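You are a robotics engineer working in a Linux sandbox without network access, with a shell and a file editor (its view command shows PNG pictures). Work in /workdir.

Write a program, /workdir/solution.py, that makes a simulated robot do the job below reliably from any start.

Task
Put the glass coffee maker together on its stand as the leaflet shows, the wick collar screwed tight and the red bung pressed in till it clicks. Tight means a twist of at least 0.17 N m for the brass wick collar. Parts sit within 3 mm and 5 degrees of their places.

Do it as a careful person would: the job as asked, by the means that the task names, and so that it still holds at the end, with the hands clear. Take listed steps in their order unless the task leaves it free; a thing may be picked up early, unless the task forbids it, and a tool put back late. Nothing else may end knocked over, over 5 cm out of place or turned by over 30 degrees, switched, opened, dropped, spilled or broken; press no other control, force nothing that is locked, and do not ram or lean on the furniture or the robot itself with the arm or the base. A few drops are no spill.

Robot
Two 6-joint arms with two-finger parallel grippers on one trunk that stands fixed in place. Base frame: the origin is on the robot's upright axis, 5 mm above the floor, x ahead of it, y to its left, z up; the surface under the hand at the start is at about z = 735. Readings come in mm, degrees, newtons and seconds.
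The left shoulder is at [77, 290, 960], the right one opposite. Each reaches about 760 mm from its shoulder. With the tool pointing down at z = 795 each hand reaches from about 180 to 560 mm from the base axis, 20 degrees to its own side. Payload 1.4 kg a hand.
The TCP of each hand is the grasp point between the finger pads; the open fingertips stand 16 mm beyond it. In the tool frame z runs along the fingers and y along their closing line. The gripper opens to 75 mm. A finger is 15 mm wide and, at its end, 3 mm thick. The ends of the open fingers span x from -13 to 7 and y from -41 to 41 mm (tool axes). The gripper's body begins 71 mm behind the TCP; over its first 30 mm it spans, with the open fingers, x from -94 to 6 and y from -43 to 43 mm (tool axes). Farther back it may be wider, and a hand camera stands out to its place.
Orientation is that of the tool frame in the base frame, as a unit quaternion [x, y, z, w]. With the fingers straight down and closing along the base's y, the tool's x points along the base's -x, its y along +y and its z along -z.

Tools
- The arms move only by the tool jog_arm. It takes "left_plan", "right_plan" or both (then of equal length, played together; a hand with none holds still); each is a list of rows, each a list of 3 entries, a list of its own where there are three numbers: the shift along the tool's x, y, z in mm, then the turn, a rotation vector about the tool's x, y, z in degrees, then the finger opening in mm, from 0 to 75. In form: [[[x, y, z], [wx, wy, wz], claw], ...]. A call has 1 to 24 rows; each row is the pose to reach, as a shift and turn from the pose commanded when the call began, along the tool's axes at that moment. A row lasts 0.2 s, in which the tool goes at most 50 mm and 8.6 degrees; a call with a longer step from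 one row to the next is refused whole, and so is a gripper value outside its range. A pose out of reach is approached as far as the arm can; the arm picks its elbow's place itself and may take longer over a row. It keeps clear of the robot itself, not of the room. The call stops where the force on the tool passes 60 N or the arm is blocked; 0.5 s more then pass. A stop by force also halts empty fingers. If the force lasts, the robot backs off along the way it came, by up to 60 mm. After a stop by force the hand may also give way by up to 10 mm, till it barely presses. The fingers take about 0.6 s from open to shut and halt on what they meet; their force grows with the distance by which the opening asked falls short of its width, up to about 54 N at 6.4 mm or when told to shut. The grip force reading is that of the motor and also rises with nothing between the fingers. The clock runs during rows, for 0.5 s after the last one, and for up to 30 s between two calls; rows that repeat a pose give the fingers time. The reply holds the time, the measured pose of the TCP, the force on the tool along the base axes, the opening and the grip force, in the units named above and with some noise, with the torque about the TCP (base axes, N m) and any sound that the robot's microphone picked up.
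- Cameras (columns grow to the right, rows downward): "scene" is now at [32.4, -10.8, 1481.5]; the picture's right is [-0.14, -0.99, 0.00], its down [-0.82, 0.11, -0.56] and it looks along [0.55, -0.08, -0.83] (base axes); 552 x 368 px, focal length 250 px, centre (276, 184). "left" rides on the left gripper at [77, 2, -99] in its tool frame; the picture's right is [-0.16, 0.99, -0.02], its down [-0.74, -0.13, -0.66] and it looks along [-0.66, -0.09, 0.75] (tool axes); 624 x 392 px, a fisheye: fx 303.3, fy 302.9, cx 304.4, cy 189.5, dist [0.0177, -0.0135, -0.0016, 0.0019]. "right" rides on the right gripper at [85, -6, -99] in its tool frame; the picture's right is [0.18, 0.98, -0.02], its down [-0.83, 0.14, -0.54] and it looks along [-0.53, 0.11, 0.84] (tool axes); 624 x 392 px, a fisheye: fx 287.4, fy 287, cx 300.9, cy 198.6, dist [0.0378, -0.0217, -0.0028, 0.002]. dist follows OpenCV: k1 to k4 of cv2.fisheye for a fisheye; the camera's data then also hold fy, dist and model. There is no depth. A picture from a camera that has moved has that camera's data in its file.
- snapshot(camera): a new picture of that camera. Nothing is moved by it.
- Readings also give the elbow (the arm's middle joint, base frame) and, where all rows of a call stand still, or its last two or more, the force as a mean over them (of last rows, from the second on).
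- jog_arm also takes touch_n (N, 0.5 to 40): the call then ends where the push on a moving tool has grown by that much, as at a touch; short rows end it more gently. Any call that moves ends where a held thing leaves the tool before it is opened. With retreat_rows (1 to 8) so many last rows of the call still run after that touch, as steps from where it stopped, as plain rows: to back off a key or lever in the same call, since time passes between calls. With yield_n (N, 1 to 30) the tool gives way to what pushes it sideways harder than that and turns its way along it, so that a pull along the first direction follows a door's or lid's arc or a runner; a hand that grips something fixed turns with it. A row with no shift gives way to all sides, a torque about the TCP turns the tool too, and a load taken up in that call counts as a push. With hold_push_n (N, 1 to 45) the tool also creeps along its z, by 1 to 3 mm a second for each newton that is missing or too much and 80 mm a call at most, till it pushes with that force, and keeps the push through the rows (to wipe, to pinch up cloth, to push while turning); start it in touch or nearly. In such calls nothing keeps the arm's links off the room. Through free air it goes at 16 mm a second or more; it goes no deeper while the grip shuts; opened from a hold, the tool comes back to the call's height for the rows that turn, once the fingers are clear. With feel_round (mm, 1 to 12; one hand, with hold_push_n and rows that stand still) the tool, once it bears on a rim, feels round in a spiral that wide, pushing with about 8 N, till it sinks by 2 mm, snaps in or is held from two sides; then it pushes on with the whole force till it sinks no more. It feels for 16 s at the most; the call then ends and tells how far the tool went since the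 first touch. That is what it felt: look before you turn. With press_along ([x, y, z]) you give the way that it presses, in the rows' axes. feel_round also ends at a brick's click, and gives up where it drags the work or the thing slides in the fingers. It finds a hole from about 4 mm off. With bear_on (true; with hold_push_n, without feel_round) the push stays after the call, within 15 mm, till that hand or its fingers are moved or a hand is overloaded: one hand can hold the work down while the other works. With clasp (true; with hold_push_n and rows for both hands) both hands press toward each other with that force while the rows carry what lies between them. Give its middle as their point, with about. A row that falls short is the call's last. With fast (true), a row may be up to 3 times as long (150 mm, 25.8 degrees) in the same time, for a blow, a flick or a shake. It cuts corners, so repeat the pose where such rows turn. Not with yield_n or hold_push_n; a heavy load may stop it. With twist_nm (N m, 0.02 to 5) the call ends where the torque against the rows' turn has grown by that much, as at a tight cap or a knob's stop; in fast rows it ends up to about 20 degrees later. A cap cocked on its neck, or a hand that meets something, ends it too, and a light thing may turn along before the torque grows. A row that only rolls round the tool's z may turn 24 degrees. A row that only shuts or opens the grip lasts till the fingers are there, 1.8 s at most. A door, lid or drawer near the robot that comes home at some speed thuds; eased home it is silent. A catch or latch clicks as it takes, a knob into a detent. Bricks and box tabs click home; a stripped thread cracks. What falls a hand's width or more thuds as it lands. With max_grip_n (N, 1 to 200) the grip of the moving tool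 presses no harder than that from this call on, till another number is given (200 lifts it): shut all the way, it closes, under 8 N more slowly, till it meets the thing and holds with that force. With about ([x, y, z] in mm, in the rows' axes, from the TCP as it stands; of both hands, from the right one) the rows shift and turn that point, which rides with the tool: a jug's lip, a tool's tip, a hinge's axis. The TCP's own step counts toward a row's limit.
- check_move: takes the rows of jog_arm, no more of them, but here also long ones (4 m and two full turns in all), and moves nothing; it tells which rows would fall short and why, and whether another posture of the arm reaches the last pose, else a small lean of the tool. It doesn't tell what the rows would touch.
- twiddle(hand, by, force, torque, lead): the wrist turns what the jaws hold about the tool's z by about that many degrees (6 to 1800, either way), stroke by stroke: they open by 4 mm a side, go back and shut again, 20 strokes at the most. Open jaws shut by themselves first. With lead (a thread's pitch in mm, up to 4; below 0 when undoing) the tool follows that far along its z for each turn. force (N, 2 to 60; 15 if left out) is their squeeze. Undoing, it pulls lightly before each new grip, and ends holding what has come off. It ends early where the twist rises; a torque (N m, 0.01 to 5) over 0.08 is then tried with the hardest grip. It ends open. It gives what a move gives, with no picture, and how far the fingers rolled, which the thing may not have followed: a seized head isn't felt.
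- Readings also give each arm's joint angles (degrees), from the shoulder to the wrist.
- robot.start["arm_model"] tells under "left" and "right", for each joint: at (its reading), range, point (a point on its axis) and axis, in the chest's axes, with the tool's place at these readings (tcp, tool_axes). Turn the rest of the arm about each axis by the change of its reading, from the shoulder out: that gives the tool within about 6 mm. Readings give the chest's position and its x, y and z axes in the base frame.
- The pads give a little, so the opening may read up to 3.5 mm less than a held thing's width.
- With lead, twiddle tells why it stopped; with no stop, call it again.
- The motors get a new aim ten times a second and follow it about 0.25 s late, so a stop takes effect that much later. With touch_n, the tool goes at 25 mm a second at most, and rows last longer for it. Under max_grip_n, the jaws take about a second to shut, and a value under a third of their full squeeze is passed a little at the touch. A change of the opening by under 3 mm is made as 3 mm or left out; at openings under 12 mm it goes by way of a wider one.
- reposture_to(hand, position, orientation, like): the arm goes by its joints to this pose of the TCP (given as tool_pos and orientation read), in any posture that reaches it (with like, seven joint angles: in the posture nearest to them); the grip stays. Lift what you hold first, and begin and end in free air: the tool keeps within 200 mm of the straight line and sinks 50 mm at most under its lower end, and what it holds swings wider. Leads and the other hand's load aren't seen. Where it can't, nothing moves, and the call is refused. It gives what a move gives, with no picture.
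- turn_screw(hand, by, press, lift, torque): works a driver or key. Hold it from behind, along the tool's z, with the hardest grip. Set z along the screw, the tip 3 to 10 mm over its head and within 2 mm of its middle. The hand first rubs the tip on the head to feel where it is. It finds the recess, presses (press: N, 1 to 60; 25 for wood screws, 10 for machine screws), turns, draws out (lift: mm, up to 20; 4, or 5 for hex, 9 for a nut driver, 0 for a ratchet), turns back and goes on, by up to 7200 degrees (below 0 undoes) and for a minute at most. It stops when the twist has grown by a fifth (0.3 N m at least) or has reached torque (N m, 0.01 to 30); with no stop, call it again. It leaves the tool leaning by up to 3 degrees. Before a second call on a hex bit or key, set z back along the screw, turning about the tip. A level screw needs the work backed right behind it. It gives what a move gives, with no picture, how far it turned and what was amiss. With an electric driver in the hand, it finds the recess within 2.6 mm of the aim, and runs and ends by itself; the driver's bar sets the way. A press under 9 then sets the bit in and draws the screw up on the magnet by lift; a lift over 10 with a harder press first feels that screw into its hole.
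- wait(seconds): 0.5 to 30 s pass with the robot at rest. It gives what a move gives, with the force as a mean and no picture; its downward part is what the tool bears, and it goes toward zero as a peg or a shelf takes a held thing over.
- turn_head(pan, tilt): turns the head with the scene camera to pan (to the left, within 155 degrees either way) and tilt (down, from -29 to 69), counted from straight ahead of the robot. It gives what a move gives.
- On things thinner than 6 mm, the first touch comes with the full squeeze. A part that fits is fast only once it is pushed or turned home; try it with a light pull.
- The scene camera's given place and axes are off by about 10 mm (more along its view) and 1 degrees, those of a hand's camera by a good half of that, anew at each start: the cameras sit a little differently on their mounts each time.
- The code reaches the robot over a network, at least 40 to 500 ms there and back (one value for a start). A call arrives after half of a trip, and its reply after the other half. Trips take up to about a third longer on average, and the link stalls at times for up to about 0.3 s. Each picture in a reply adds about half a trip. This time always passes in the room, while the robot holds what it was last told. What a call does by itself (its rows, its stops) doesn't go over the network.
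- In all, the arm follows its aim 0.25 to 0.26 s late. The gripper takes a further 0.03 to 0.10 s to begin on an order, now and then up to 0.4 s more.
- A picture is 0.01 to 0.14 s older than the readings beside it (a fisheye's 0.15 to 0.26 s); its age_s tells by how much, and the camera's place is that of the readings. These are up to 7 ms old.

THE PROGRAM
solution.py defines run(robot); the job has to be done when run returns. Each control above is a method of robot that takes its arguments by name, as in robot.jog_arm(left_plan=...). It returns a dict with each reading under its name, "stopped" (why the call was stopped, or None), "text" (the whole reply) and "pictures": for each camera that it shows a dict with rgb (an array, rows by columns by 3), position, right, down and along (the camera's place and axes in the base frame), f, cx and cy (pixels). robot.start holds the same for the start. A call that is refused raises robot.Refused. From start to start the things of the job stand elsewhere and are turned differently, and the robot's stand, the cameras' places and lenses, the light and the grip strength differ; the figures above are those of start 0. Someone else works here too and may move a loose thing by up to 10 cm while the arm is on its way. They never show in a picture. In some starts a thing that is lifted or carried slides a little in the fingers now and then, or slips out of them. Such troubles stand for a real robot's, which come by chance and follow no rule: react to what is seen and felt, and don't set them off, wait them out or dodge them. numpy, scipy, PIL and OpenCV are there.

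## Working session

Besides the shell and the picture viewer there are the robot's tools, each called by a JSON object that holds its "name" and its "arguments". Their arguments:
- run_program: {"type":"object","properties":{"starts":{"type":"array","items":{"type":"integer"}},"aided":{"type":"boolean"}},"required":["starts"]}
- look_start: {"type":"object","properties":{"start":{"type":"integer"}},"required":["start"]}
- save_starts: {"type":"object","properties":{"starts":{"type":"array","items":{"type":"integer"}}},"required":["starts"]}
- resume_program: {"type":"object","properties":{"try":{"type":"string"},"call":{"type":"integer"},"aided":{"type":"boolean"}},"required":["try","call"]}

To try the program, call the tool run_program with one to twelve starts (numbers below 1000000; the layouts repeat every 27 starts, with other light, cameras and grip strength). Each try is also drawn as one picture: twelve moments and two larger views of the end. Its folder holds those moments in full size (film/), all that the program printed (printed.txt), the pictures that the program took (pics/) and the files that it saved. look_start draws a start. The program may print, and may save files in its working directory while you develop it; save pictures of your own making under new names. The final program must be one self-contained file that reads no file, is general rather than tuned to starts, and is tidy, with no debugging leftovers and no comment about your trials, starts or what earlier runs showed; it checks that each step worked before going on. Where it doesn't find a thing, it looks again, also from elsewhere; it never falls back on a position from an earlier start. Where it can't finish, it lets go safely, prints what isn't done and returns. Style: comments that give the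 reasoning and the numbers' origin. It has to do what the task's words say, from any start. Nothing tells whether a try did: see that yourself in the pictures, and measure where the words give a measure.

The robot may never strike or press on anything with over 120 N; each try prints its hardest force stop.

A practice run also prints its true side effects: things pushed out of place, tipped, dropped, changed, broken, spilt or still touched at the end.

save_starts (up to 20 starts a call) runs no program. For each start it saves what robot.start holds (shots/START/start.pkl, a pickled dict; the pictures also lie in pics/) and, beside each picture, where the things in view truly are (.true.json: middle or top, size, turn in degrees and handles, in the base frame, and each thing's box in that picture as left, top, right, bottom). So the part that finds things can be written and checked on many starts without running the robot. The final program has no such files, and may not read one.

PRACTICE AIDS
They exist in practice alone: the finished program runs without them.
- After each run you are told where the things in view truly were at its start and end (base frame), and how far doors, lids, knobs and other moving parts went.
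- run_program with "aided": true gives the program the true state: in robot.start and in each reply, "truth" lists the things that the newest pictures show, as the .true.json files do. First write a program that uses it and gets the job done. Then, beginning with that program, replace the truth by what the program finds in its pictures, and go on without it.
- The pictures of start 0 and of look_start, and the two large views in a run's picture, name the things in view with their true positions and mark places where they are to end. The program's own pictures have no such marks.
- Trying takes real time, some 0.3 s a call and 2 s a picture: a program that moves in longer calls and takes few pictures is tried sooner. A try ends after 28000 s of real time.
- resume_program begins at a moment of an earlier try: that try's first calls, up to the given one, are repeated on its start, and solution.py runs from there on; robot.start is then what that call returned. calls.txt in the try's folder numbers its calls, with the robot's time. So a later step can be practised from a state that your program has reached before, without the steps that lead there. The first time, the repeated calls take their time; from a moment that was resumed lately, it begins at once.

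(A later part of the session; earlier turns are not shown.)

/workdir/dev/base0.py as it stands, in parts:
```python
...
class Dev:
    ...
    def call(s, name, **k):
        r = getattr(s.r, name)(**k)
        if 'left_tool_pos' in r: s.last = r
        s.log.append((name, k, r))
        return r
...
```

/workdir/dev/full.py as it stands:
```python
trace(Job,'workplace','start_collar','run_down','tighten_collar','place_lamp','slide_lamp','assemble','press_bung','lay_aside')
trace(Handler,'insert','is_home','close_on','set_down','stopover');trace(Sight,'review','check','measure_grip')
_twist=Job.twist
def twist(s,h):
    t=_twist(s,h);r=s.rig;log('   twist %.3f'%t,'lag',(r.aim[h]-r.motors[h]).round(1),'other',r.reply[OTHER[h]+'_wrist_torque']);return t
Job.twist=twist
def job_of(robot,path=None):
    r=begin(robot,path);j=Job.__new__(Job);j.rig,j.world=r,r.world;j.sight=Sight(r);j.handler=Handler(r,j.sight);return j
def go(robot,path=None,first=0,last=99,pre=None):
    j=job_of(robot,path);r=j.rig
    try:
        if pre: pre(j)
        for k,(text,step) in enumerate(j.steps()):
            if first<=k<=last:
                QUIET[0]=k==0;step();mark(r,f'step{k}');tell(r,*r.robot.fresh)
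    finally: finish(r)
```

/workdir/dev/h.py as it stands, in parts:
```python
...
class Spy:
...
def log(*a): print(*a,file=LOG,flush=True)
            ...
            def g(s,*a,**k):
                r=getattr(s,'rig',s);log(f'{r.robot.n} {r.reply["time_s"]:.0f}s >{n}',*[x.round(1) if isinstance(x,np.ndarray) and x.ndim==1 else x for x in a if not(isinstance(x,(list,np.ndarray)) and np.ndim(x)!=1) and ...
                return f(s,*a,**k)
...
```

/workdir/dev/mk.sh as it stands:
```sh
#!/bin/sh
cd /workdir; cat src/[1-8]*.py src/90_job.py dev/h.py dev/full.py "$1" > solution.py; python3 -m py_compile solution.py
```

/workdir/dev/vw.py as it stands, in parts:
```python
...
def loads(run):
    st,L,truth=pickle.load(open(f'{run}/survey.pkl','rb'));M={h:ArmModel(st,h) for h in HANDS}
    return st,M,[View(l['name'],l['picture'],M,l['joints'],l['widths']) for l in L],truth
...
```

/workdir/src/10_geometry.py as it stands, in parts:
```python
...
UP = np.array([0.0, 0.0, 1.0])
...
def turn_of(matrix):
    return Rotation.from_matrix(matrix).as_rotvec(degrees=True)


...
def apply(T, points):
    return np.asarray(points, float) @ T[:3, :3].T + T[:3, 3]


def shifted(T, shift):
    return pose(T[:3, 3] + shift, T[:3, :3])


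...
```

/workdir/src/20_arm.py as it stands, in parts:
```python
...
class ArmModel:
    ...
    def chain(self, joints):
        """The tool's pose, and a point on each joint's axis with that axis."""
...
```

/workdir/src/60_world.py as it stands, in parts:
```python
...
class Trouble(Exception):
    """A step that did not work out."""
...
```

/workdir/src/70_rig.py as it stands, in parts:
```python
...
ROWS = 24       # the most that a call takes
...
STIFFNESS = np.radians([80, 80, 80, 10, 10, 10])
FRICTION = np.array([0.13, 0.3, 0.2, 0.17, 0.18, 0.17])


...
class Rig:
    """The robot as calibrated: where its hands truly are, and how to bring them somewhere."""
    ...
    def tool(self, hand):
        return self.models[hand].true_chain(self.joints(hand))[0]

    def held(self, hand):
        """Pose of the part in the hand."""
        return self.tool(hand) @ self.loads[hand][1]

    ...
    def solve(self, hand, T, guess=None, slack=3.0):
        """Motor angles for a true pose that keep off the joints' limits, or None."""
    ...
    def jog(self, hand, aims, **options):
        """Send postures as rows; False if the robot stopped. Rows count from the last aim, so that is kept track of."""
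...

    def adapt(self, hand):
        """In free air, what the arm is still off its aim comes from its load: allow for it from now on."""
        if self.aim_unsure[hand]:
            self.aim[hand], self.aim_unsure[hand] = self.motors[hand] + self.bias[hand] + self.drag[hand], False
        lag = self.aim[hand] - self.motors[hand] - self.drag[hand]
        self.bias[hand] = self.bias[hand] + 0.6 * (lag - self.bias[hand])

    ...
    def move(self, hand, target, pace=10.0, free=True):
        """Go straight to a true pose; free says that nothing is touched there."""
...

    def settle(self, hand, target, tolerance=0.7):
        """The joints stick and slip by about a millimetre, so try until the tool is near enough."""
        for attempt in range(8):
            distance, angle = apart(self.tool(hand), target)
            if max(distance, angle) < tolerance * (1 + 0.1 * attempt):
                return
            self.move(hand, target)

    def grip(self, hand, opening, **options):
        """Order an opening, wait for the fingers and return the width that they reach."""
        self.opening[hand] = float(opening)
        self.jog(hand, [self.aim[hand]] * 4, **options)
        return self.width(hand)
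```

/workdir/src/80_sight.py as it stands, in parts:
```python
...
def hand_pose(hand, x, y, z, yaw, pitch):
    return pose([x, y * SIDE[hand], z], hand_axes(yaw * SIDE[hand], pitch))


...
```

{"name": "run_program", "arguments": {"starts": [0,1,2,3,4,5], "aided": true}}

```text
start 0: the program ran to its end; ended at 92 s after 42 calls; force stops 0; side effects: none; picture: runs/028_start0/film.png
truly, at the start (base frame, mm): coffee maker stand middle [521.0, -139.0, 780.0], turned -68.0 degrees; copper spirit burner middle [402.0, -326.0, 754.0], turned -110.0 degrees; glass globe middle [481.0, 211.0, 798.0], turned -94.0 degrees; glass funnel middle [585.0, -363.0, 846.0], turned -88.0 degrees; blue filter rod middle [582.0, -273.0, 801.0], turned -88.0 degrees; black funnel lid middle [390.0, 116.0, 753.0], turned -119.0 degrees; brass wick collar middle [497.0, 34.0, 746.0], turned -81.0 degrees; red rubber bung middle [396.0, 20.0, 749.0], turned -116.0 degrees
truly, at the end (base frame, mm): coffee maker stand middle [521.0, -139.0, 780.0], turned -68.0 degrees; copper spirit burner middle [402.0, -326.0, 754.0], turned -110.0 degrees; glass globe middle [481.0, 211.0, 798.0], turned -94.0 degrees; glass funnel middle [585.0, -363.0, 846.0], turned -88.0 degrees; blue filter rod middle [582.0, -273.0, 801.0], turned -88.0 degrees; black funnel lid middle [390.0, 116.0, 753.0], turned -119.0 degrees; brass wick collar middle [497.0, 34.0, 746.0], turned -81.0 degrees; red rubber bung middle [396.0, 20.0, 749.0], turned -116.0 degrees; leaflet middle [777.0, 139.0, 868.0], turned -104.0 degrees

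start 1: the program ran to its end; ended at 82 s after 42 calls; force stops 0; side effects: none; picture: runs/028_start1/film.png
truly, at the start (base frame, mm): coffee maker stand middle [501.0, -148.0, 783.0], turned -115.0 degrees; copper spirit burner middle [388.0, 40.0, 757.0], turned -111.0 degrees; glass globe middle [562.0, 204.0, 800.0], turned -55.0 degrees; glass funnel middle [561.0, -427.0, 849.0], turned -97.0 degrees; blue filter rod middle [571.0, -337.0, 804.0], turned -97.0 degrees; black funnel lid middle [360.0, -328.0, 755.0], turned -87.0 degrees; brass wick collar middle [464.0, 143.0, 749.0], turned -80.0 degrees; red rubber bung middle [602.0, -64.0, 751.0], turned -120.0 degrees
truly, at the end (base frame, mm): coffee maker stand middle [501.0, -148.0, 783.0], turned -115.0 degrees; copper spirit burner middle [388.0, 40.0, 757.0], turned -111.0 degrees; glass globe middle [562.0, 204.0, 800.0], turned -55.0 degrees; glass funnel middle [561.0, -427.0, 849.0], turned -97.0 degrees; blue filter rod middle [571.0, -337.0, 804.0], turned -97.0 degrees; black funnel lid middle [360.0, -328.0, 755.0], turned -87.0 degrees; brass wick collar middle [464.0, 143.0, 749.0], turned -80.0 degrees; red rubber bung middle [602.0, -64.0, 751.0], turned -120.0 degrees; leaflet middle [803.0, 151.0, 871.0], turned -94.0 degrees

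start 2: the program ran to its end; ended at 78 s after 42 calls; force stops 0; side effects: none; picture: runs/028_start2/film.png
truly, at the start (base frame, mm): coffee maker stand middle [530.0, -102.0, 778.0], turned -57.0 degrees; copper spirit burner middle [343.0, 43.0, 752.0], turned -69.0 degrees; glass globe middle [620.0, 128.0, 795.0], turned -130.0 degrees; glass funnel middle [497.0, -387.0, 844.0], turned -97.0 degrees; blue filter rod middle [508.0, -298.0, 799.0], turned -97.0 degrees; black funnel lid middle [401.0, -305.0, 750.0], turned -112.0 degrees; brass wick collar middle [402.0, 63.0, 744.0], turned -136.0 degrees; red rubber bung middle [438.0, 100.0, 746.0], turned -95.0 degrees
truly, at the end (base frame, mm): coffee maker stand middle [530.0, -102.0, 778.0], turned -57.0 degrees; copper spirit burner middle [343.0, 43.0, 752.0], turned -69.0 degrees; glass globe middle [620.0, 128.0, 795.0], turned -130.0 degrees; glass funnel middle [497.0, -387.0, 844.0], turned -97.0 degrees; blue filter rod middle [508.0, -298.0, 799.0], turned -97.0 degrees; black funnel lid middle [401.0, -305.0, 750.0], turned -112.0 degrees; brass wick collar middle [402.0, 63.0, 744.0], turned -136.0 degrees; red rubber bung middle [438.0, 100.0, 746.0], turned -95.0 degrees

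start 3: the program ran to its end; ended at 78 s after 42 calls; force stops 0; side effects: none; picture: runs/028_start3/film.png
truly, at the start (base frame, mm): coffee maker stand middle [489.0, 18.0, 785.0], turned -107.0 degrees; copper spirit burner middle [321.0, 94.0, 759.0], turned -100.0 degrees; glass globe middle [563.0, 266.0, 802.0], turned -130.0 degrees; glass funnel middle [552.0, -293.0, 851.0], turned -85.0 degrees; blue filter rod middle [545.0, -203.0, 806.0], turned -85.0 degrees; black funnel lid middle [328.0, -240.0, 757.0], turned -125.0 degrees; brass wick collar middle [506.0, 160.0, 751.0], turned -77.0 degrees; red rubber bung middle [426.0, 219.0, 753.0], turned -104.0 degrees; leaflet middle [773.0, 162.0, 872.0], turned -83.0 degrees
truly, at the end (base frame, mm): coffee maker stand middle [489.0, 18.0, 785.0], turned -107.0 degrees; copper spirit burner middle [321.0, 94.0, 759.0], turned -100.0 degrees; glass globe middle [563.0, 266.0, 802.0], turned -130.0 degrees; glass funnel middle [552.0, -293.0, 851.0], turned -85.0 degrees; blue filter rod middle [545.0, -203.0, 806.0], turned -85.0 degrees; black funnel lid middle [328.0, -240.0, 757.0], turned -125.0 degrees; brass wick collar middle [506.0, 160.0, 751.0], turned -77.0 degrees; red rubber bung middle [426.0, 219.0, 753.0], turned -104.0 degrees; leaflet middle [773.0, 162.0, 872.0], turned -83.0 degrees

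start 4: the program ran to its end; ended at 90 s after 42 calls; force stops 0; side effects: none; picture: runs/028_start4/film.png
truly, at the start (base frame, mm): coffee maker stand middle [480.0, -8.0, 780.0], turned -58.0 degrees; copper spirit burner middle [454.0, 107.0, 754.0], turned -67.0 degrees; glass globe middle [517.0, 309.0, 798.0], turned -75.0 degrees; glass funnel middle [562.0, -292.0, 846.0], turned -88.0 degrees; blue filter rod middle [560.0, -202.0, 801.0], turned -88.0 degrees; black funnel lid middle [452.0, -258.0, 753.0], turned -101.0 degrees; brass wick collar middle [358.0, 131.0, 746.0], turned -67.0 degrees; red rubber bung middle [529.0, 179.0, 749.0], turned -65.0 degrees
truly, at the end (base frame, mm): coffee maker stand middle [480.0, -8.0, 780.0], turned -58.0 degrees; copper spirit burner middle [454.0, 107.0, 754.0], turned -67.0 degrees; glass globe middle [517.0, 309.0, 798.0], turned -75.0 degrees; glass funnel middle [562.0, -292.0, 846.0], turned -88.0 degrees; blue filter rod middle [560.0, -202.0, 801.0], turned -88.0 degrees; black funnel lid middle [452.0, -258.0, 753.0], turned -101.0 degrees; brass wick collar middle [358.0, 131.0, 746.0], turned -67.0 degrees; red rubber bung middle [529.0, 179.0, 749.0], turned -65.0 degrees; leaflet middle [785.0, 308.0, 868.0], turned -90.0 degrees

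start 5: the program ran to its end; ended at 77 s after 42 calls; force stops 0; side effects: none; picture: runs/028_start5/film.png
truly, at the start (base frame, mm): coffee maker stand middle [481.0, -97.0, 777.0], turned -100.0 degrees; copper spirit burner middle [474.0, 51.0, 751.0], turned -88.0 degrees; glass globe middle [563.0, 192.0, 795.0], turned -85.0 degrees; glass funnel middle [538.0, -348.0, 843.0], turned -92.0 degrees; blue filter rod middle [541.0, -258.0, 798.0], turned -92.0 degrees; black funnel lid middle [352.0, -208.0, 750.0], turned -114.0 degrees; brass wick collar middle [395.0, 153.0, 743.0], turned -114.0 degrees; red rubber bung middle [463.0, 165.0, 746.0], turned -101.0 degrees
truly, at the end (base frame, mm): coffee maker stand middle [481.0, -97.0, 777.0], turned -100.0 degrees; copper spirit burner middle [474.0, 51.0, 751.0], turned -88.0 degrees; glass globe middle [563.0, 192.0, 795.0], turned -85.0 degrees; glass funnel middle [538.0, -348.0, 843.0], turned -92.0 degrees; blue filter rod middle [541.0, -258.0, 798.0], turned -92.0 degrees; black funnel lid middle [352.0, -208.0, 750.0], turned -114.0 degrees; brass wick collar middle [395.0, 153.0, 743.0], turned -114.0 degrees; red rubber bung middle [463.0, 165.0, 746.0], turned -101.0 degrees; leaflet middle [735.0, 159.0, 865.0], turned -89.0 degrees
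```

```bash
cd /workdir && cat runs/028_start0/dbg.txt; python3 - <<'E'
import numpy as np,re
np.set_printoptions(precision=2,suppress=True)
for s in range(6):
    L=open(f'runs/028_start{s}/dbg.txt').read().splitlines()
    for h in ('left','right'):
        f=np.array([l.split(' f [')[1].split(']')[0].split() for l in L if l.startswith(h)],float);b=np.array([l.split('bias [')[1].split(']')[0].split() for l in L if l.startswith(h)],float)
        print(s,h,f.mean(0),'sd',f.std(0),'bias',b.mean(0))
E
```

```text
left [1, 1, 1, 1, 1, 1] f [0.01 0.28 0.08 0.05 0.05 0.05] bias [-0.07 -0.1   0.14 -0.21 -0.17  0.03]
left [1, -1, 1, 1, -1, 1] f [ 0.02  0.08 -0.02  0.32  0.2   0.07] bias [ 0.09  0.01 -0.02 -0.03 -0.01  0.15]
left [1, 1, -1, 1, 1, -1] f [0.18 0.2  0.09 0.06 0.26 0.18] bias [ 0.05  0.05 -0.08  0.03 -0.01  0.25]
left [1, 1, 1, -1, -1, -1] f [-0.02  0.26  0.1   0.1   0.38  0.22] bias [ 0.1   0.22 -0.17  0.06  0.16  0.05]
right [1, 1, 1, 1, 1, 1] f [0.28 0.28 0.03 0.2  0.37 0.18] bias [-0.08 -0.08 -0.12 -0.01 -0.16 -0.03]
right [1, -1, 1, 1, -1, 1] f [0.08 0.2  0.18 0.16 0.15 0.13] bias [-0.1  -0.09  0.05  0.02 -0.12 -0.09]
right [1, 1, -1, 1, 1, -1] f [0.2  0.36 0.31 0.24 0.2  0.13] bias [-0.09 -0.01 -0.16  0.11 -0.02 -0.09]
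right [1, 1, 1, -1, -1, -1] f [0.09 0.14 0.29 0.24 0.17 0.28] bias [ 0.03  0.14 -0.25  0.22  0.1  -0.04]
0 left [0.05 0.21 0.06 0.13 0.22 0.13] sd [0.08 0.08 0.05 0.11 0.12 0.07] bias [ 0.04  0.04 -0.03 -0.04 -0.01  0.12]
0 right [0.16 0.25 0.2  0.21 0.22 0.18] sd [0.08 0.08 0.11 0.03 0.09 0.06] bias [-0.06 -0.01 -0.12  0.08 -0.05 -0.06]
1 left [0.09 0.16 0.12 0.12 0.06 0.11] sd [0.05 0.06 0.05 0.07 0.01 0.05] bias [ 0.03  0.09 -0.12  0.01 -0.04  0.05]
1 right [0.09 0.28 0.17 0.23 0.19 0.14] sd [0.03 0.05 0.1  0.1  0.05 0.04] bias [ 0.02  0.05 -0.08 -0.01  0.02 -0.08]
2 left [0.1  0.18 0.07 0.11 0.19 0.15] sd [0.05 0.08 0.04 0.08 0.08 0.05] bias [ 0.04  0.05 -0.07  0.03  0.01 -0.04]
2 right [0.1  0.17 0.12 0.11 0.21 0.19] sd [0.1  0.04 0.02 0.09 0.08 0.05] bias [ 0.04 -0.01 -0.06  0.07 -0.02 -0.  ]
3 left [0.14 0.17 0.12 0.29 0.11 0.12] sd [0.07 0.08 0.14 0.04 0.06 0.02] bias [ 0.1   0.04 -0.11  0.07  0.05 -0.02]
3 right [0.13 0.18 0.11 0.17 0.11 0.18] sd [0.04 0.09 0.09 0.05 0.07 0.04] bias [ 0.02  0.04 -0.07  0.07  0.    0.03]
4 left [0.11 0.15 0.17 0.18 0.14 0.16] sd [0.05 0.06 0.02 0.06 0.09 0.06] bias [ 0.01 -0.03 -0.04  0.04  0.03 -0.04]
4 right [0.15 0.22 0.14 0.23 0.21 0.09] sd [0.06 0.07 0.11 0.06 0.09 0.03] bias [-0.03 -0.11  0.05 -0.   -0.01  0.01]
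5 left [0.06 0.21 0.1  0.24 0.17 0.11] sd [0.04 0.1  0.1  0.14 0.09 0.06] bias [ 0.03  0.1  -0.22  0.15  0.04 -0.03]
5 right [0.15 0.18 0.17 0.24 0.13 0.14] sd [0.09 0.04 0.08 0.06 0.13 0.07] bias [ 0.06 -0.04 -0.09  0.12 -0.01  0.05]
```

```bash
cd /workdir && cp -r src src_v2 && python3 - <<'E'
import re
p='src/70_rig.py';s=open(p).read()
s=s.replace("""FRICTION = np.array([0.13, 0.3, 0.2, 0.17, 0.18, 0.17])
""","""FRICTION = np.array([0.11, 0.2, 0.13, 0.19, 0.16, 0.14])
# A tremor of the aims that fades from 2.4 times the friction to nothing leaves each joint where it
# would be without friction. The signs make the joints' swings cancel at the tool, to about 1 mm.
TREMOR = (np.tile([1, 0, -1, 0], ROWS // 4) * np.linspace(2.4, 0.5, ROWS))[:, None] * FRICTION * [1, 1, -1, 1, 1, -1]
""")
s=s.replace('''    def adapt(self, hand):
''','''    def adapt(self, hand, trust=0.4):
''').replace("self.bias[hand] + 0.6 * (lag - self.bias[hand])","self.bias[hand] + trust * (lag - self.bias[hand])")
a=s.index("    def settle(");b=s.index("    def grip(")
s=s[:a]+'''    def ease(self, hand, target, rows=3):
        """A move of some millimetres, spread over so many rows, and freed of friction by the tremor."""
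        joints = self.solve(hand, target, self.motors[hand], slack=-3)
        if joints is None:
            raise Trouble(f"out of the {hand} arm's reach")
        self.drag[hand] = np.zeros(6)
        share = np.minimum(np.arange(1, ROWS + 1) / rows, 1)[:, None]
        self.jog(hand, list((1 - share) * self.aim[hand] + share * (joints + self.bias[hand]) + TREMOR))
        self.play[hand] = np.zeros(6)

    def settle(self, hand, target, tolerance=1.0, point=(0, 0, 0)):
        """Bring a point of the tool frame to its place in free air; each try lands within about half a millimetre."""
        for attempt in range(5):
            miss = np.linalg.norm((apply(self.tool(hand), point) - apply(target, point)) * [1, 1, 0.6])
            if miss < tolerance * (1 + 0.15 * attempt) and not self.drag[hand].any():
                return
            if miss > 8:
                self.move(hand, target, pace=6)
            self.ease(hand, target)
            self.adapt(hand, trust=0.9 if miss > 1.5 else 0.5)

'''+s[b:]
open(p,'w').write(s)
E
cat > dev/x15.py <<'E'
def run(robot):
    j=job_of(robot,'/workdir/runs/027_start5/state_over.pkl');r=j.rig;H=j.handler;h='left';g=r.loads[h][1];T0=r.tool(h)
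    _e=Rig.ease
    def ease(s,h,T,*a):
        _e(s,h,T,*a);log('   ease',(r.held(h)[:3,3]-(T@g)[:3,3]).round(1),'bias',r.bias[h].round(2),r.robot.truth['globe']['centre'])
    Rig.ease=ease
    for d in ([0,0,-5],[5,0,0],[0,5,20],[0,0,-5],[-30,20,30],[0,0,0],[0,0,-6],[20,-20,10],[0,0,-6]):
        log(d);r.settle(h,shifted(T0,np.array(d,float)),0.6,g[:3,3]);r.ease(h,shifted(T0,np.array(d,float)-4*UP),10)
E
dev/mk.sh dev/x15.py
```

```text
(no output)
```

{"name": "resume_program", "arguments": {"try": "027_start5", "call": 424, "aided": true}}

```text
start 5: the program ran to its end; ended at 827 s after 40 calls; force stops 0; side effects: balloon globe is still touched; picture: runs/029_start5/film.png
truly, at the start (base frame, mm): coffee maker stand middle [481.0, -97.0, 777.0], turned -100.0 degrees; copper spirit burner middle [474.0, 51.0, 751.0], turned -88.0 degrees; glass globe middle [563.0, 192.0, 795.0], turned -85.0 degrees; glass funnel middle [538.0, -348.0, 843.0], turned -92.0 degrees; blue filter rod middle [541.0, -258.0, 798.0], turned -92.0 degrees; black funnel lid middle [352.0, -208.0, 750.0], turned -114.0 degrees; brass wick collar middle [395.0, 153.0, 743.0], turned -114.0 degrees; red rubber bung middle [463.0, 165.0, 746.0], turned -101.0 degrees
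truly, at the end (base frame, mm): coffee maker stand middle [481.0, -97.0, 777.0], turned -100.0 degrees; copper spirit burner middle [492.0, -99.0, 765.0], turned 111.0 degrees; glass globe middle [488.0, -96.0, 888.0], turned -116.0 degrees; glass funnel middle [538.0, -348.0, 843.0], turned -92.0 degrees; blue filter rod middle [541.0, -258.0, 798.0], turned -92.0 degrees; black funnel lid middle [352.0, -208.0, 750.0], turned -114.0 degrees; brass wick collar middle [492.0, -99.0, 787.0], turned 52.0 degrees; red rubber bung middle [463.0, 165.0, 746.0], turned -101.0 degrees; leaflet middle [735.0, 159.0, 865.0], turned -89.0 degrees
```

```bash
cd /workdir; cat runs/029_start5/dbg.txt
```

```text
[0, 0, -5]
   ease [-0.9  0.1 -1.3] bias [-0.12 -0.25 -0.77 -0.74 -0.13 -0.04] [488.0, -95.0, 890.0]
   ease [ 1.   0.1 -0.1] bias [-0.05 -0.34 -0.78 -0.81  0.17 -0.07] [489.0, -95.0, 892.0]
   ease [-0.4  1.1 -0. ] bias [-0.05 -0.35 -0.82 -0.71  0.08 -0.03] [488.0, -94.0, 892.0]
   ease [ 0.7 -0.2  0.1] bias [-0.03 -0.41 -0.63 -0.99  0.1   0.  ] [489.0, -96.0, 892.0]
   ease [0.4 0.3 1.1] bias [-0.01 -0.43 -0.59 -0.96  0.1  -0.01] [488.0, -96.0, 889.0]
[5, 0, 0]
   ease [0.1 0.1 0.5] bias [-0.01 -0.43 -0.59 -0.96  0.1  -0.01] [493.0, -96.0, 898.0]
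   ease [-0.   0.5 -0.7] bias [ 0.03 -0.41 -0.54 -1.02  0.12 -0.08] [493.0, -95.0, 892.0]
[0, 5, 20]
   ease [ 0.3 -0.1  0.8] bias [ 0.01 -0.54 -0.49 -1.08  0.02 -0.09] [488.0, -91.0, 918.0]
   ease [-1.  -0.7 -0.6] bias [-0.01 -0.45 -0.54 -1.01 -0.02 -0.02] [488.0, -90.0, 912.0]
[0, 0, -5]
   ease [ 0.8 -1.4  1.1] bias [-0.04 -0.38 -0.48 -1.12 -0.01 -0.03] [489.0, -96.0, 893.0]
   ease [-0.5  1.1 -2. ] bias [-0.02 -0.46 -0.23 -1.1   0.18  0.03] [488.0, -95.0, 890.0]
   ease [-0.3 -0.5 -0.5] bias [-0.04 -0.49 -0.47 -1.01  0.03  0.01] [489.0, -95.0, 892.0]
   ease [ 0.  -1.   3.1] bias [-0.09 -0.66 -0.24 -1.18 -0.05 -0.11] [489.0, -96.0, 891.0]
[-30, 20, 30]
   ease [-1.   1.4 -1. ] bias [-0.05 -0.59 -0.53 -0.8   0.05 -0.05] [458.0, -74.0, 926.0]
   ease [-0.7 -0.8 -0.6] bias [ 0.02 -0.49 -0.77 -0.87  0.11 -0.1 ] [457.0, -76.0, 926.0]
   ease [0.8 0.2 2.4] bias [-0.09 -0.54 -0.81 -0.81  0.08 -0.14] [458.0, -76.0, 929.0]
   ease [-0.2 -1.5  2.5] bias [-0.06 -0.49 -0.65 -0.95  0.11 -0.07] [459.0, -76.0, 929.0]
   ease [ 0.4  1.1 -0.5] bias [-0.17 -0.47 -0.23 -1.27  0.08 -0.12] [458.0, -75.0, 926.0]
   ease [ 0.2  0.5 -0.7] bias [-0.08 -0.3  -0.63 -0.96  0.13  0.01] [459.0, -75.0, 922.0]
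[0, 0, 0]
   ease [ 0.6 -0.4 -0.2] bias [-0.09 -0.28 -0.66 -1.02  0.06 -0.08] [489.0, -96.0, 897.0]
   ease [0.3 0.9 0.2] bias [-0.04 -0.43 -0.45 -1.06  0.17 -0.02] [489.0, -95.0, 897.0]
   ease [-0.1  0.3 -1.3] bias [-0.03 -0.46 -0.34 -1.2   0.13  0.01] [489.0, -95.0, 895.0]
   ease [ 1.   0.1 -0.6] bias [-0.02 -0.44 -0.53 -1.03  0.08 -0.05] [489.0, -95.0, 892.0]
[0, 0, -6]
   ease [ 0.3 -0.2  0.1] bias [-0.02 -0.44 -0.53 -1.03  0.08 -0.05] [488.0, -96.0, 891.0]
   ease [ 0.9 -0.8  3.3] bias [ 0.02 -0.44 -0.53 -0.98  0.2  -0.02] [490.0, -95.0, 890.0]
[20, -20, 10]
   ease [ 0.5 -0.   1. ] bias [ 0.01 -0.27 -0.89 -0.71  0.13  0.01] [509.0, -114.0, 908.0]
   ease [-0.7 -0.2 -1.4] bias [-0.03 -0.33 -0.61 -0.91 -0.09 -0.1 ] [508.0, -115.0, 906.0]
   ease [-1.1 -0.7 -1.4] bias [-0.04 -0.25 -0.91 -0.67 -0.02 -0.06] [508.0, -115.0, 905.0]
   ease [ 2.  -0.5  4.2] bias [-0.08 -0.24 -1.06 -0.55  0.05 -0.02] [510.0, -115.0, 911.0]
   ease [-1.2  1.3 -2.2] bias [ 0.02 -0.48  0.11 -1.3   0.19  0.13] [507.0, -114.0, 905.0]
   ease [-1.3  0.3 -2.2] bias [ 0.03 -0.32 -0.5  -1.05  0.13  0.02] [507.0, -115.0, 901.0]
[0, 0, -6]
   ease [0.  0.7 0.1] bias [ 0.01 -0.5  -0.48 -1.    0.1   0.05] [488.0, -95.0, 891.0]
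   ease [ 0.3 -0.6  0.1] bias [ 0.03 -0.42 -0.58 -1.01  0.02  0.03] [489.0, -96.0, 891.0]
   ease [-0.6 -0.6  0.7] bias [ 0.04 -0.43 -0.56 -0.96  0.08  0.07] [488.0, -96.0, 888.0]
```

```bash
cd /workdir && ls runs/029_start5/pics | wc -l; tail -3 runs/029_start5/calls.txt | cut -c1-400; cat > dev/x16.py <<'E'
def run(robot):
    j=job_of(robot);r=j.rig;h='left'
    r.move(h,hand_pose(h,600,300,1030,0,60),pace=25);c=r.aim[h].copy();M=r.models[h];P0=M.chain(c)[0]
    def out(tag):
        T=M.chain(r.motors[h])[0];log(tag.ljust(10),'lag',(c-r.motors[h]).round(2),'pos',(T[:3,3]-P0[:3,3]).round(1),'rot',turn_of(T[:3,:3]@P0[:3,:3].T).round(2),r.reply['time_s'])
    out('start');log(r.reply['text'])
    for k in range(3): r.call('wait',seconds=4);out('wait')
    for n in (1,8):
        for k in range(5): r.jog(h,[c]*n);out(f'still{n}')
    for k in range(8): r.jog(h,list(c+TREMOR*np.r_[np.ones(23),0][:,None]));out('tremor')
    for k in range(8): r.jog(h,list(c+2*TREMOR*np.linspace(1,0,24)[:,None]));out('tremor2')
    for k in range(8): r.jog(h,[c+2*FRICTION*(-1)**i*(1-i/16) for i in range(17)]);out('fast')
    for k in range(8): r.jog(h,list(np.linspace(c,c+2,4))+list(np.linspace(c+2,c,12)));out('ramp')
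    for k in range(8): r.jog(h,list(np.linspace(c,c+2,4))+list(np.linspace(c+2,c,12)),touch_n=40);out('touch')
E
dev/mk.sh dev/x16.py
```

```text
2
462 816.7 s jog_arm
463 822.1 s jog_arm
464 827.4 s jog_arm
```

{"name": "run_program", "arguments": {"starts": [5], "aided": true}}

```text
start 5: the program ran to its end; ended at 219 s after 54 calls; force stops 0; side effects: none; picture: runs/030_start5/film.png
truly, at the start (base frame, mm): coffee maker stand middle [481.0, -97.0, 777.0], turned -100.0 degrees; copper spirit burner middle [474.0, 51.0, 751.0], turned -88.0 degrees; glass globe middle [563.0, 192.0, 795.0], turned -85.0 degrees; glass funnel middle [538.0, -348.0, 843.0], turned -92.0 degrees; blue filter rod middle [541.0, -258.0, 798.0], turned -92.0 degrees; black funnel lid middle [352.0, -208.0, 750.0], turned -114.0 degrees; brass wick collar middle [395.0, 153.0, 743.0], turned -114.0 degrees; red rubber bung middle [463.0, 165.0, 746.0], turned -101.0 degrees
truly, at the end (base frame, mm): coffee maker stand middle [481.0, -97.0, 777.0], turned -100.0 degrees; copper spirit burner middle [474.0, 51.0, 751.0], turned -88.0 degrees; glass globe middle [563.0, 192.0, 795.0], turned -85.0 degrees; glass funnel middle [538.0, -348.0, 843.0], turned -92.0 degrees; blue filter rod middle [541.0, -258.0, 798.0], turned -92.0 degrees; black funnel lid middle [352.0, -208.0, 750.0], turned -114.0 degrees; brass wick collar middle [395.0, 153.0, 743.0], turned -114.0 degrees; red rubber bung middle [463.0, 165.0, 746.0], turned -101.0 degrees; leaflet middle [735.0, 159.0, 865.0], turned -89.0 degrees
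```

```bash
cd /workdir; cat runs/030_start5/dbg.txt
```

```text
start      lag [-0.04  0.36 -0.22 -0.3   0.03 -0.15] pos [-2.  -0.6  0.6] rot [-0.14  0.16  0.01] 4.0
time_s: 4.0
left_tool_pos: [600.2, 300.1, 1037.4]
left_orientation: [0.0, 0.862, -0.001, 0.507]
left_force: [-3.9, 0.0, -1.4]
left_wrist_torque: [-0.04, 0.0, 0.02]
left_width: 75.0
left_grasp_force: 0.0
left_joint angles: [-0.1, 17.6, 0.0, 90.4, 10.9, 89.8, 0.0]
left_elbow: [159.9, 300.0, 1211.8]
right_tool_pos: [287.3, -169.2, 1000.4]
right_orientation: [0.001, 1.0, 0.002, -0.002]
right_force: [-0.4, -0.2, -0.1]
right_wrist_torque: [0.01, 0.03, 0.0]
right_width: 75.0
right_grasp_force: 0.1
right_joint angles: [25.5, 6.5, 0.0, 93.0, 80.5, 89.7, 25.6]
right_elbow: [105.1, -278.2, 1221.9]
left joints allow a turn about the tool's z of: [120.0, -120.0]
chest position: [-0.1, -0.1, 960.1]
chest axes: [[1.0, 0.0, 0.0], [0.0, 1.0, 0.0], [0.0, 0.0, 1.0]]
head pan, tilt: [-5.1, 57.6]
wait       lag [-0.04  0.39 -0.26 -0.27  0.03 -0.15] pos [-2.1 -0.6  0.7] rot [-0.14  0.14  0.01] 8.6
wait       lag [-0.04  0.39 -0.26 -0.27  0.03 -0.15] pos [-2.1 -0.6  0.7] rot [-0.14  0.14  0.01] 13.1
wait       lag [-0.04  0.39 -0.26 -0.27  0.03 -0.15] pos [-2.1 -0.6  0.7] rot [-0.14  0.14  0.01] 17.7
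still1     lag [-0.04  0.39 -0.26 -0.27  0.03 -0.15] pos [-2.1 -0.6  0.7] rot [-0.14  0.14  0.01] 18.4
still1     lag [-0.04  0.39 -0.26 -0.27  0.03 -0.15] pos [-2.1 -0.6  0.7] rot [-0.14  0.14  0.01] 19.2
still1     lag [-0.04  0.39 -0.26 -0.27  0.03 -0.15] pos [-2.1 -0.6  0.7] rot [-0.14  0.14  0.01] 19.9
still1     lag [-0.04  0.39 -0.26 -0.27  0.03 -0.15] pos [-2.1 -0.6  0.7] rot [-0.14  0.14  0.01] 20.7
still1     lag [-0.04  0.39 -0.26 -0.27  0.03 -0.15] pos [-2.1 -0.6  0.7] rot [-0.14  0.14  0.01] 21.5
still8     lag [-0.04  0.39 -0.26 -0.27  0.03 -0.15] pos [-2.1 -0.6  0.7] rot [-0.14  0.14  0.01] 23.6
still8     lag [-0.04  0.39 -0.26 -0.27  0.03 -0.15] pos [-2.1 -0.6  0.7] rot [-0.14  0.14  0.01] 25.8
still8     lag [-0.04  0.39 -0.26 -0.27  0.03 -0.15] pos [-2.1 -0.6  0.7] rot [-0.14  0.14  0.01] 27.9
still8     lag [-0.04  0.39 -0.26 -0.27  0.03 -0.15] pos [-2.1 -0.6  0.7] rot [-0.14  0.14  0.01] 30.1
still8     lag [-0.04  0.39 -0.26 -0.27  0.03 -0.15] pos [-2.1 -0.6  0.7] rot [-0.14  0.14  0.01] 32.2
tremor     lag [ 0.01 -0.05 -0.15  0.05  0.01  0.06] pos [-0.3  0.1 -1.5] rot [ 0.04  0.16 -0.03] 37.6
tremor     lag [ 0.1   0.01 -0.07 -0.08 -0.08 -0.04] pos [-0.5  1.1 -0.7] rot [0.   0.15 0.19] 42.9
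tremor     lag [-0.04  0.02 -0.23  0.14 -0.07 -0.15] pos [-0.4 -0.3 -1.1] rot [-0.09  0.07  0.09] 48.3
tremor     lag [ 0.02 -0.04  0.22 -0.18 -0.09 -0.04] pos [0.2 0.4 0.7] rot [0.01 0.01 0.12] 53.6
tremor     lag [-0.02 -0.06 -0.14  0.03 -0.08 -0.05] pos [-0.3  0.  -1.5] rot [-0.    0.17  0.07] 59.0
tremor     lag [ 0.18  0.07 -0.38  0.22  0.22 -0.05] pos [-0.7  1.  -1.5] rot [-0.15  0.09  0.01] 64.4
tremor     lag [ 0.07 -0.01 -0.12 -0.04 -0.07 -0.05] pos [-0.5  0.8 -1.1] rot [-0.01  0.17  0.16] 69.7
tremor     lag [ 0.   -0.03  0.01 -0.09 -0.08 -0.04] pos [-0.2  0.2 -0.4] rot [0.  0.1 0.1] 75.1
tremor2    lag [-0.03 -0.16 -0.01 -0.02 -0.17  0.05] pos [ 0.1  0.2 -1.6] rot [0.13 0.19 0.09] 80.5
tremor2    lag [-0.03  0.03 -0.06 -0.05 -0.08  0.05] pos [-0.4  0.  -0.4] rot [0.08 0.09 0.01] 85.8
tremor2    lag [-0.06  0.01 -0.24  0.14 -0.17 -0.15] pos [-0.4 -0.2 -1.2] rot [-0.05  0.08  0.16] 91.2
tremor2    lag [-0.05 -0.11 -0.02 -0.01 -0.27 -0.15] pos [ 0.1  0.2 -1.1] rot [0.   0.14 0.26] 96.5
tremor2    lag [ 0.08 -0.13 -0.16  0.13 -0.08 -0.05] pos [ 0.   0.9 -1.9] rot [-0.    0.15  0.17] 101.9
tremor2    lag [-0.08  0.12  0.07 -0.26 -0.29  0.06] pos [-0.7  0.1  0.8] rot [0.19 0.07 0.14] 107.2
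tremor2    lag [ 0.01  0.03 -0.04 -0.04  0.01 -0.04] pos [-0.3  0.  -0.1] rot [-0.04  0.05  0.02] 112.6
tremor2    lag [ 0.01 -0.01  0.15 -0.27 -0.19 -0.04] pos [-0.3  0.6  0.2] rot [0.05 0.13 0.2 ] 118.0
fast       lag [-0.09  0.02 -0.05 -0.07 -0.19 -0.14] pos [-0.4 -0.4 -0.4] rot [-0.03  0.1   0.15] 121.9
fast       lag [-0.   -0.    0.1  -0.1   0.02 -0.14] pos [ 0.  -0.2  0.5] rot [-0.13 -0.    0.05] 125.9
fast       lag [ 0.01 -0.17  0.4  -0.41  0.11 -0.04] pos [ 0.4 -0.3  0.2] rot [-0.09  0.18 -0.07] 129.9
fast       lag [ 0.03  0.03  0.04 -0.08 -0.06 -0.25] pos [-0.2  0.3  0.3] rot [-0.19  0.02  0.21] 133.8
fast       lag [-0.04  0.11 -0.18 -0.09 -0.07 -0.05] pos [-1.  -0.2 -0.7] rot [-0.01  0.17  0.05] 137.8
fast       lag [ 0.1   0.05 -0.15  0.02 -0.09 -0.14] pos [-0.5  1.1 -0.6] rot [-0.09  0.08  0.25] 141.7
fast       lag [ 0.04  0.02 -0.21 -0.04  0.   -0.14] pos [-0.8  0.3 -1.5] rot [-0.12  0.23  0.11] 145.7
fast       lag [ 0.02 -0.15 -0.11 -0.02 -0.09 -0.24] pos [-0.2  0.3 -2.2] rot [-0.17  0.27  0.22] 149.7
ramp       lag [-0.18 -0.38  0.05 -0.47 -0.29 -0.44] pos [-0.7 -1.2 -4.6] rot [-0.24  0.81  0.29] 153.4
ramp       lag [-0.17 -0.32 -0.06 -0.47 -0.19 -0.14] pos [-1.1 -1.2 -4.9] rot [-0.03  0.85  0.06] 157.2
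ramp       lag [-0.11 -0.52  0.14 -0.17 -0.18 -0.05] pos [ 0.6 -0.6 -4.2] rot [0.05 0.55 0.07] 160.9
ramp       lag [-0.14 -0.29  0.08 -0.15 -0.27 -0.15] pos [ 0.2 -0.7 -2.5] rot [0.   0.36 0.17] 164.7
ramp       lag [-0.12 -0.11 -0.29  0.   -0.18 -0.25] pos [-0.8 -0.8 -3.2] rot [-0.13  0.4   0.16] 168.5
ramp       lag [-0.23 -0.37 -0.19 -0.2  -0.18 -0.05] pos [-0.6 -1.7 -5.4] rot [ 0.05  0.76 -0.05] 172.4
ramp       lag [-0.05 -0.34  0.22 -0.48 -0.07 -0.35] pos [-0.2 -0.6 -2.9] rot [-0.27  0.59  0.18] 176.2
ramp       lag [-0.07 -0.45 -0.03 -0.14  0.01 -0.04] pos [ 0.1 -0.7 -4.8] rot [-0.04  0.62 -0.05] 179.9
touch      lag [ 0.   -0.5   0.25 -0.47  0.21 -0.14] pos [ 0.1 -0.7 -4.2] rot [-0.23  0.73 -0.11] 184.8
touch      lag [-0.08 -0.36  0.05 -0.25 -0.19 -0.44] pos [-0.1 -0.6 -3.7] rot [-0.3   0.56  0.3 ] 189.8
touch      lag [-0.   -0.21 -0.13 -0.05 -0.08 -0.24] pos [-0.3  0.  -3.1] rot [-0.17  0.4   0.19] 194.7
touch      lag [-0.03 -0.37 -0.17 -0.16  0.02 -0.05] pos [-0.5 -0.4 -5.1] rot [-0.05  0.69 -0.03] 199.6
touch      lag [-0.13 -0.35 -0.25 -0.05 -0.07  0.05] pos [-0.5 -1.  -5.3] rot [ 0.08  0.66 -0.09] 204.6
touch      lag [-0.13 -0.4   0.15 -0.57 -0.18 -0.25] pos [-0.6 -0.9 -4.3] rot [-0.13  0.81  0.15] 209.4
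touch      lag [-0.12 -0.32 -0.11 -0.13 -0.08 -0.35] pos [-0.3 -1.2 -4.1] rot [-0.26  0.55  0.12] 214.3
touch      lag [-0.16 -0.34  0.02 -0.18 -0.17 -0.25] pos [ 0.  -1.2 -3.5] rot [-0.14  0.5   0.11] 219.2
```

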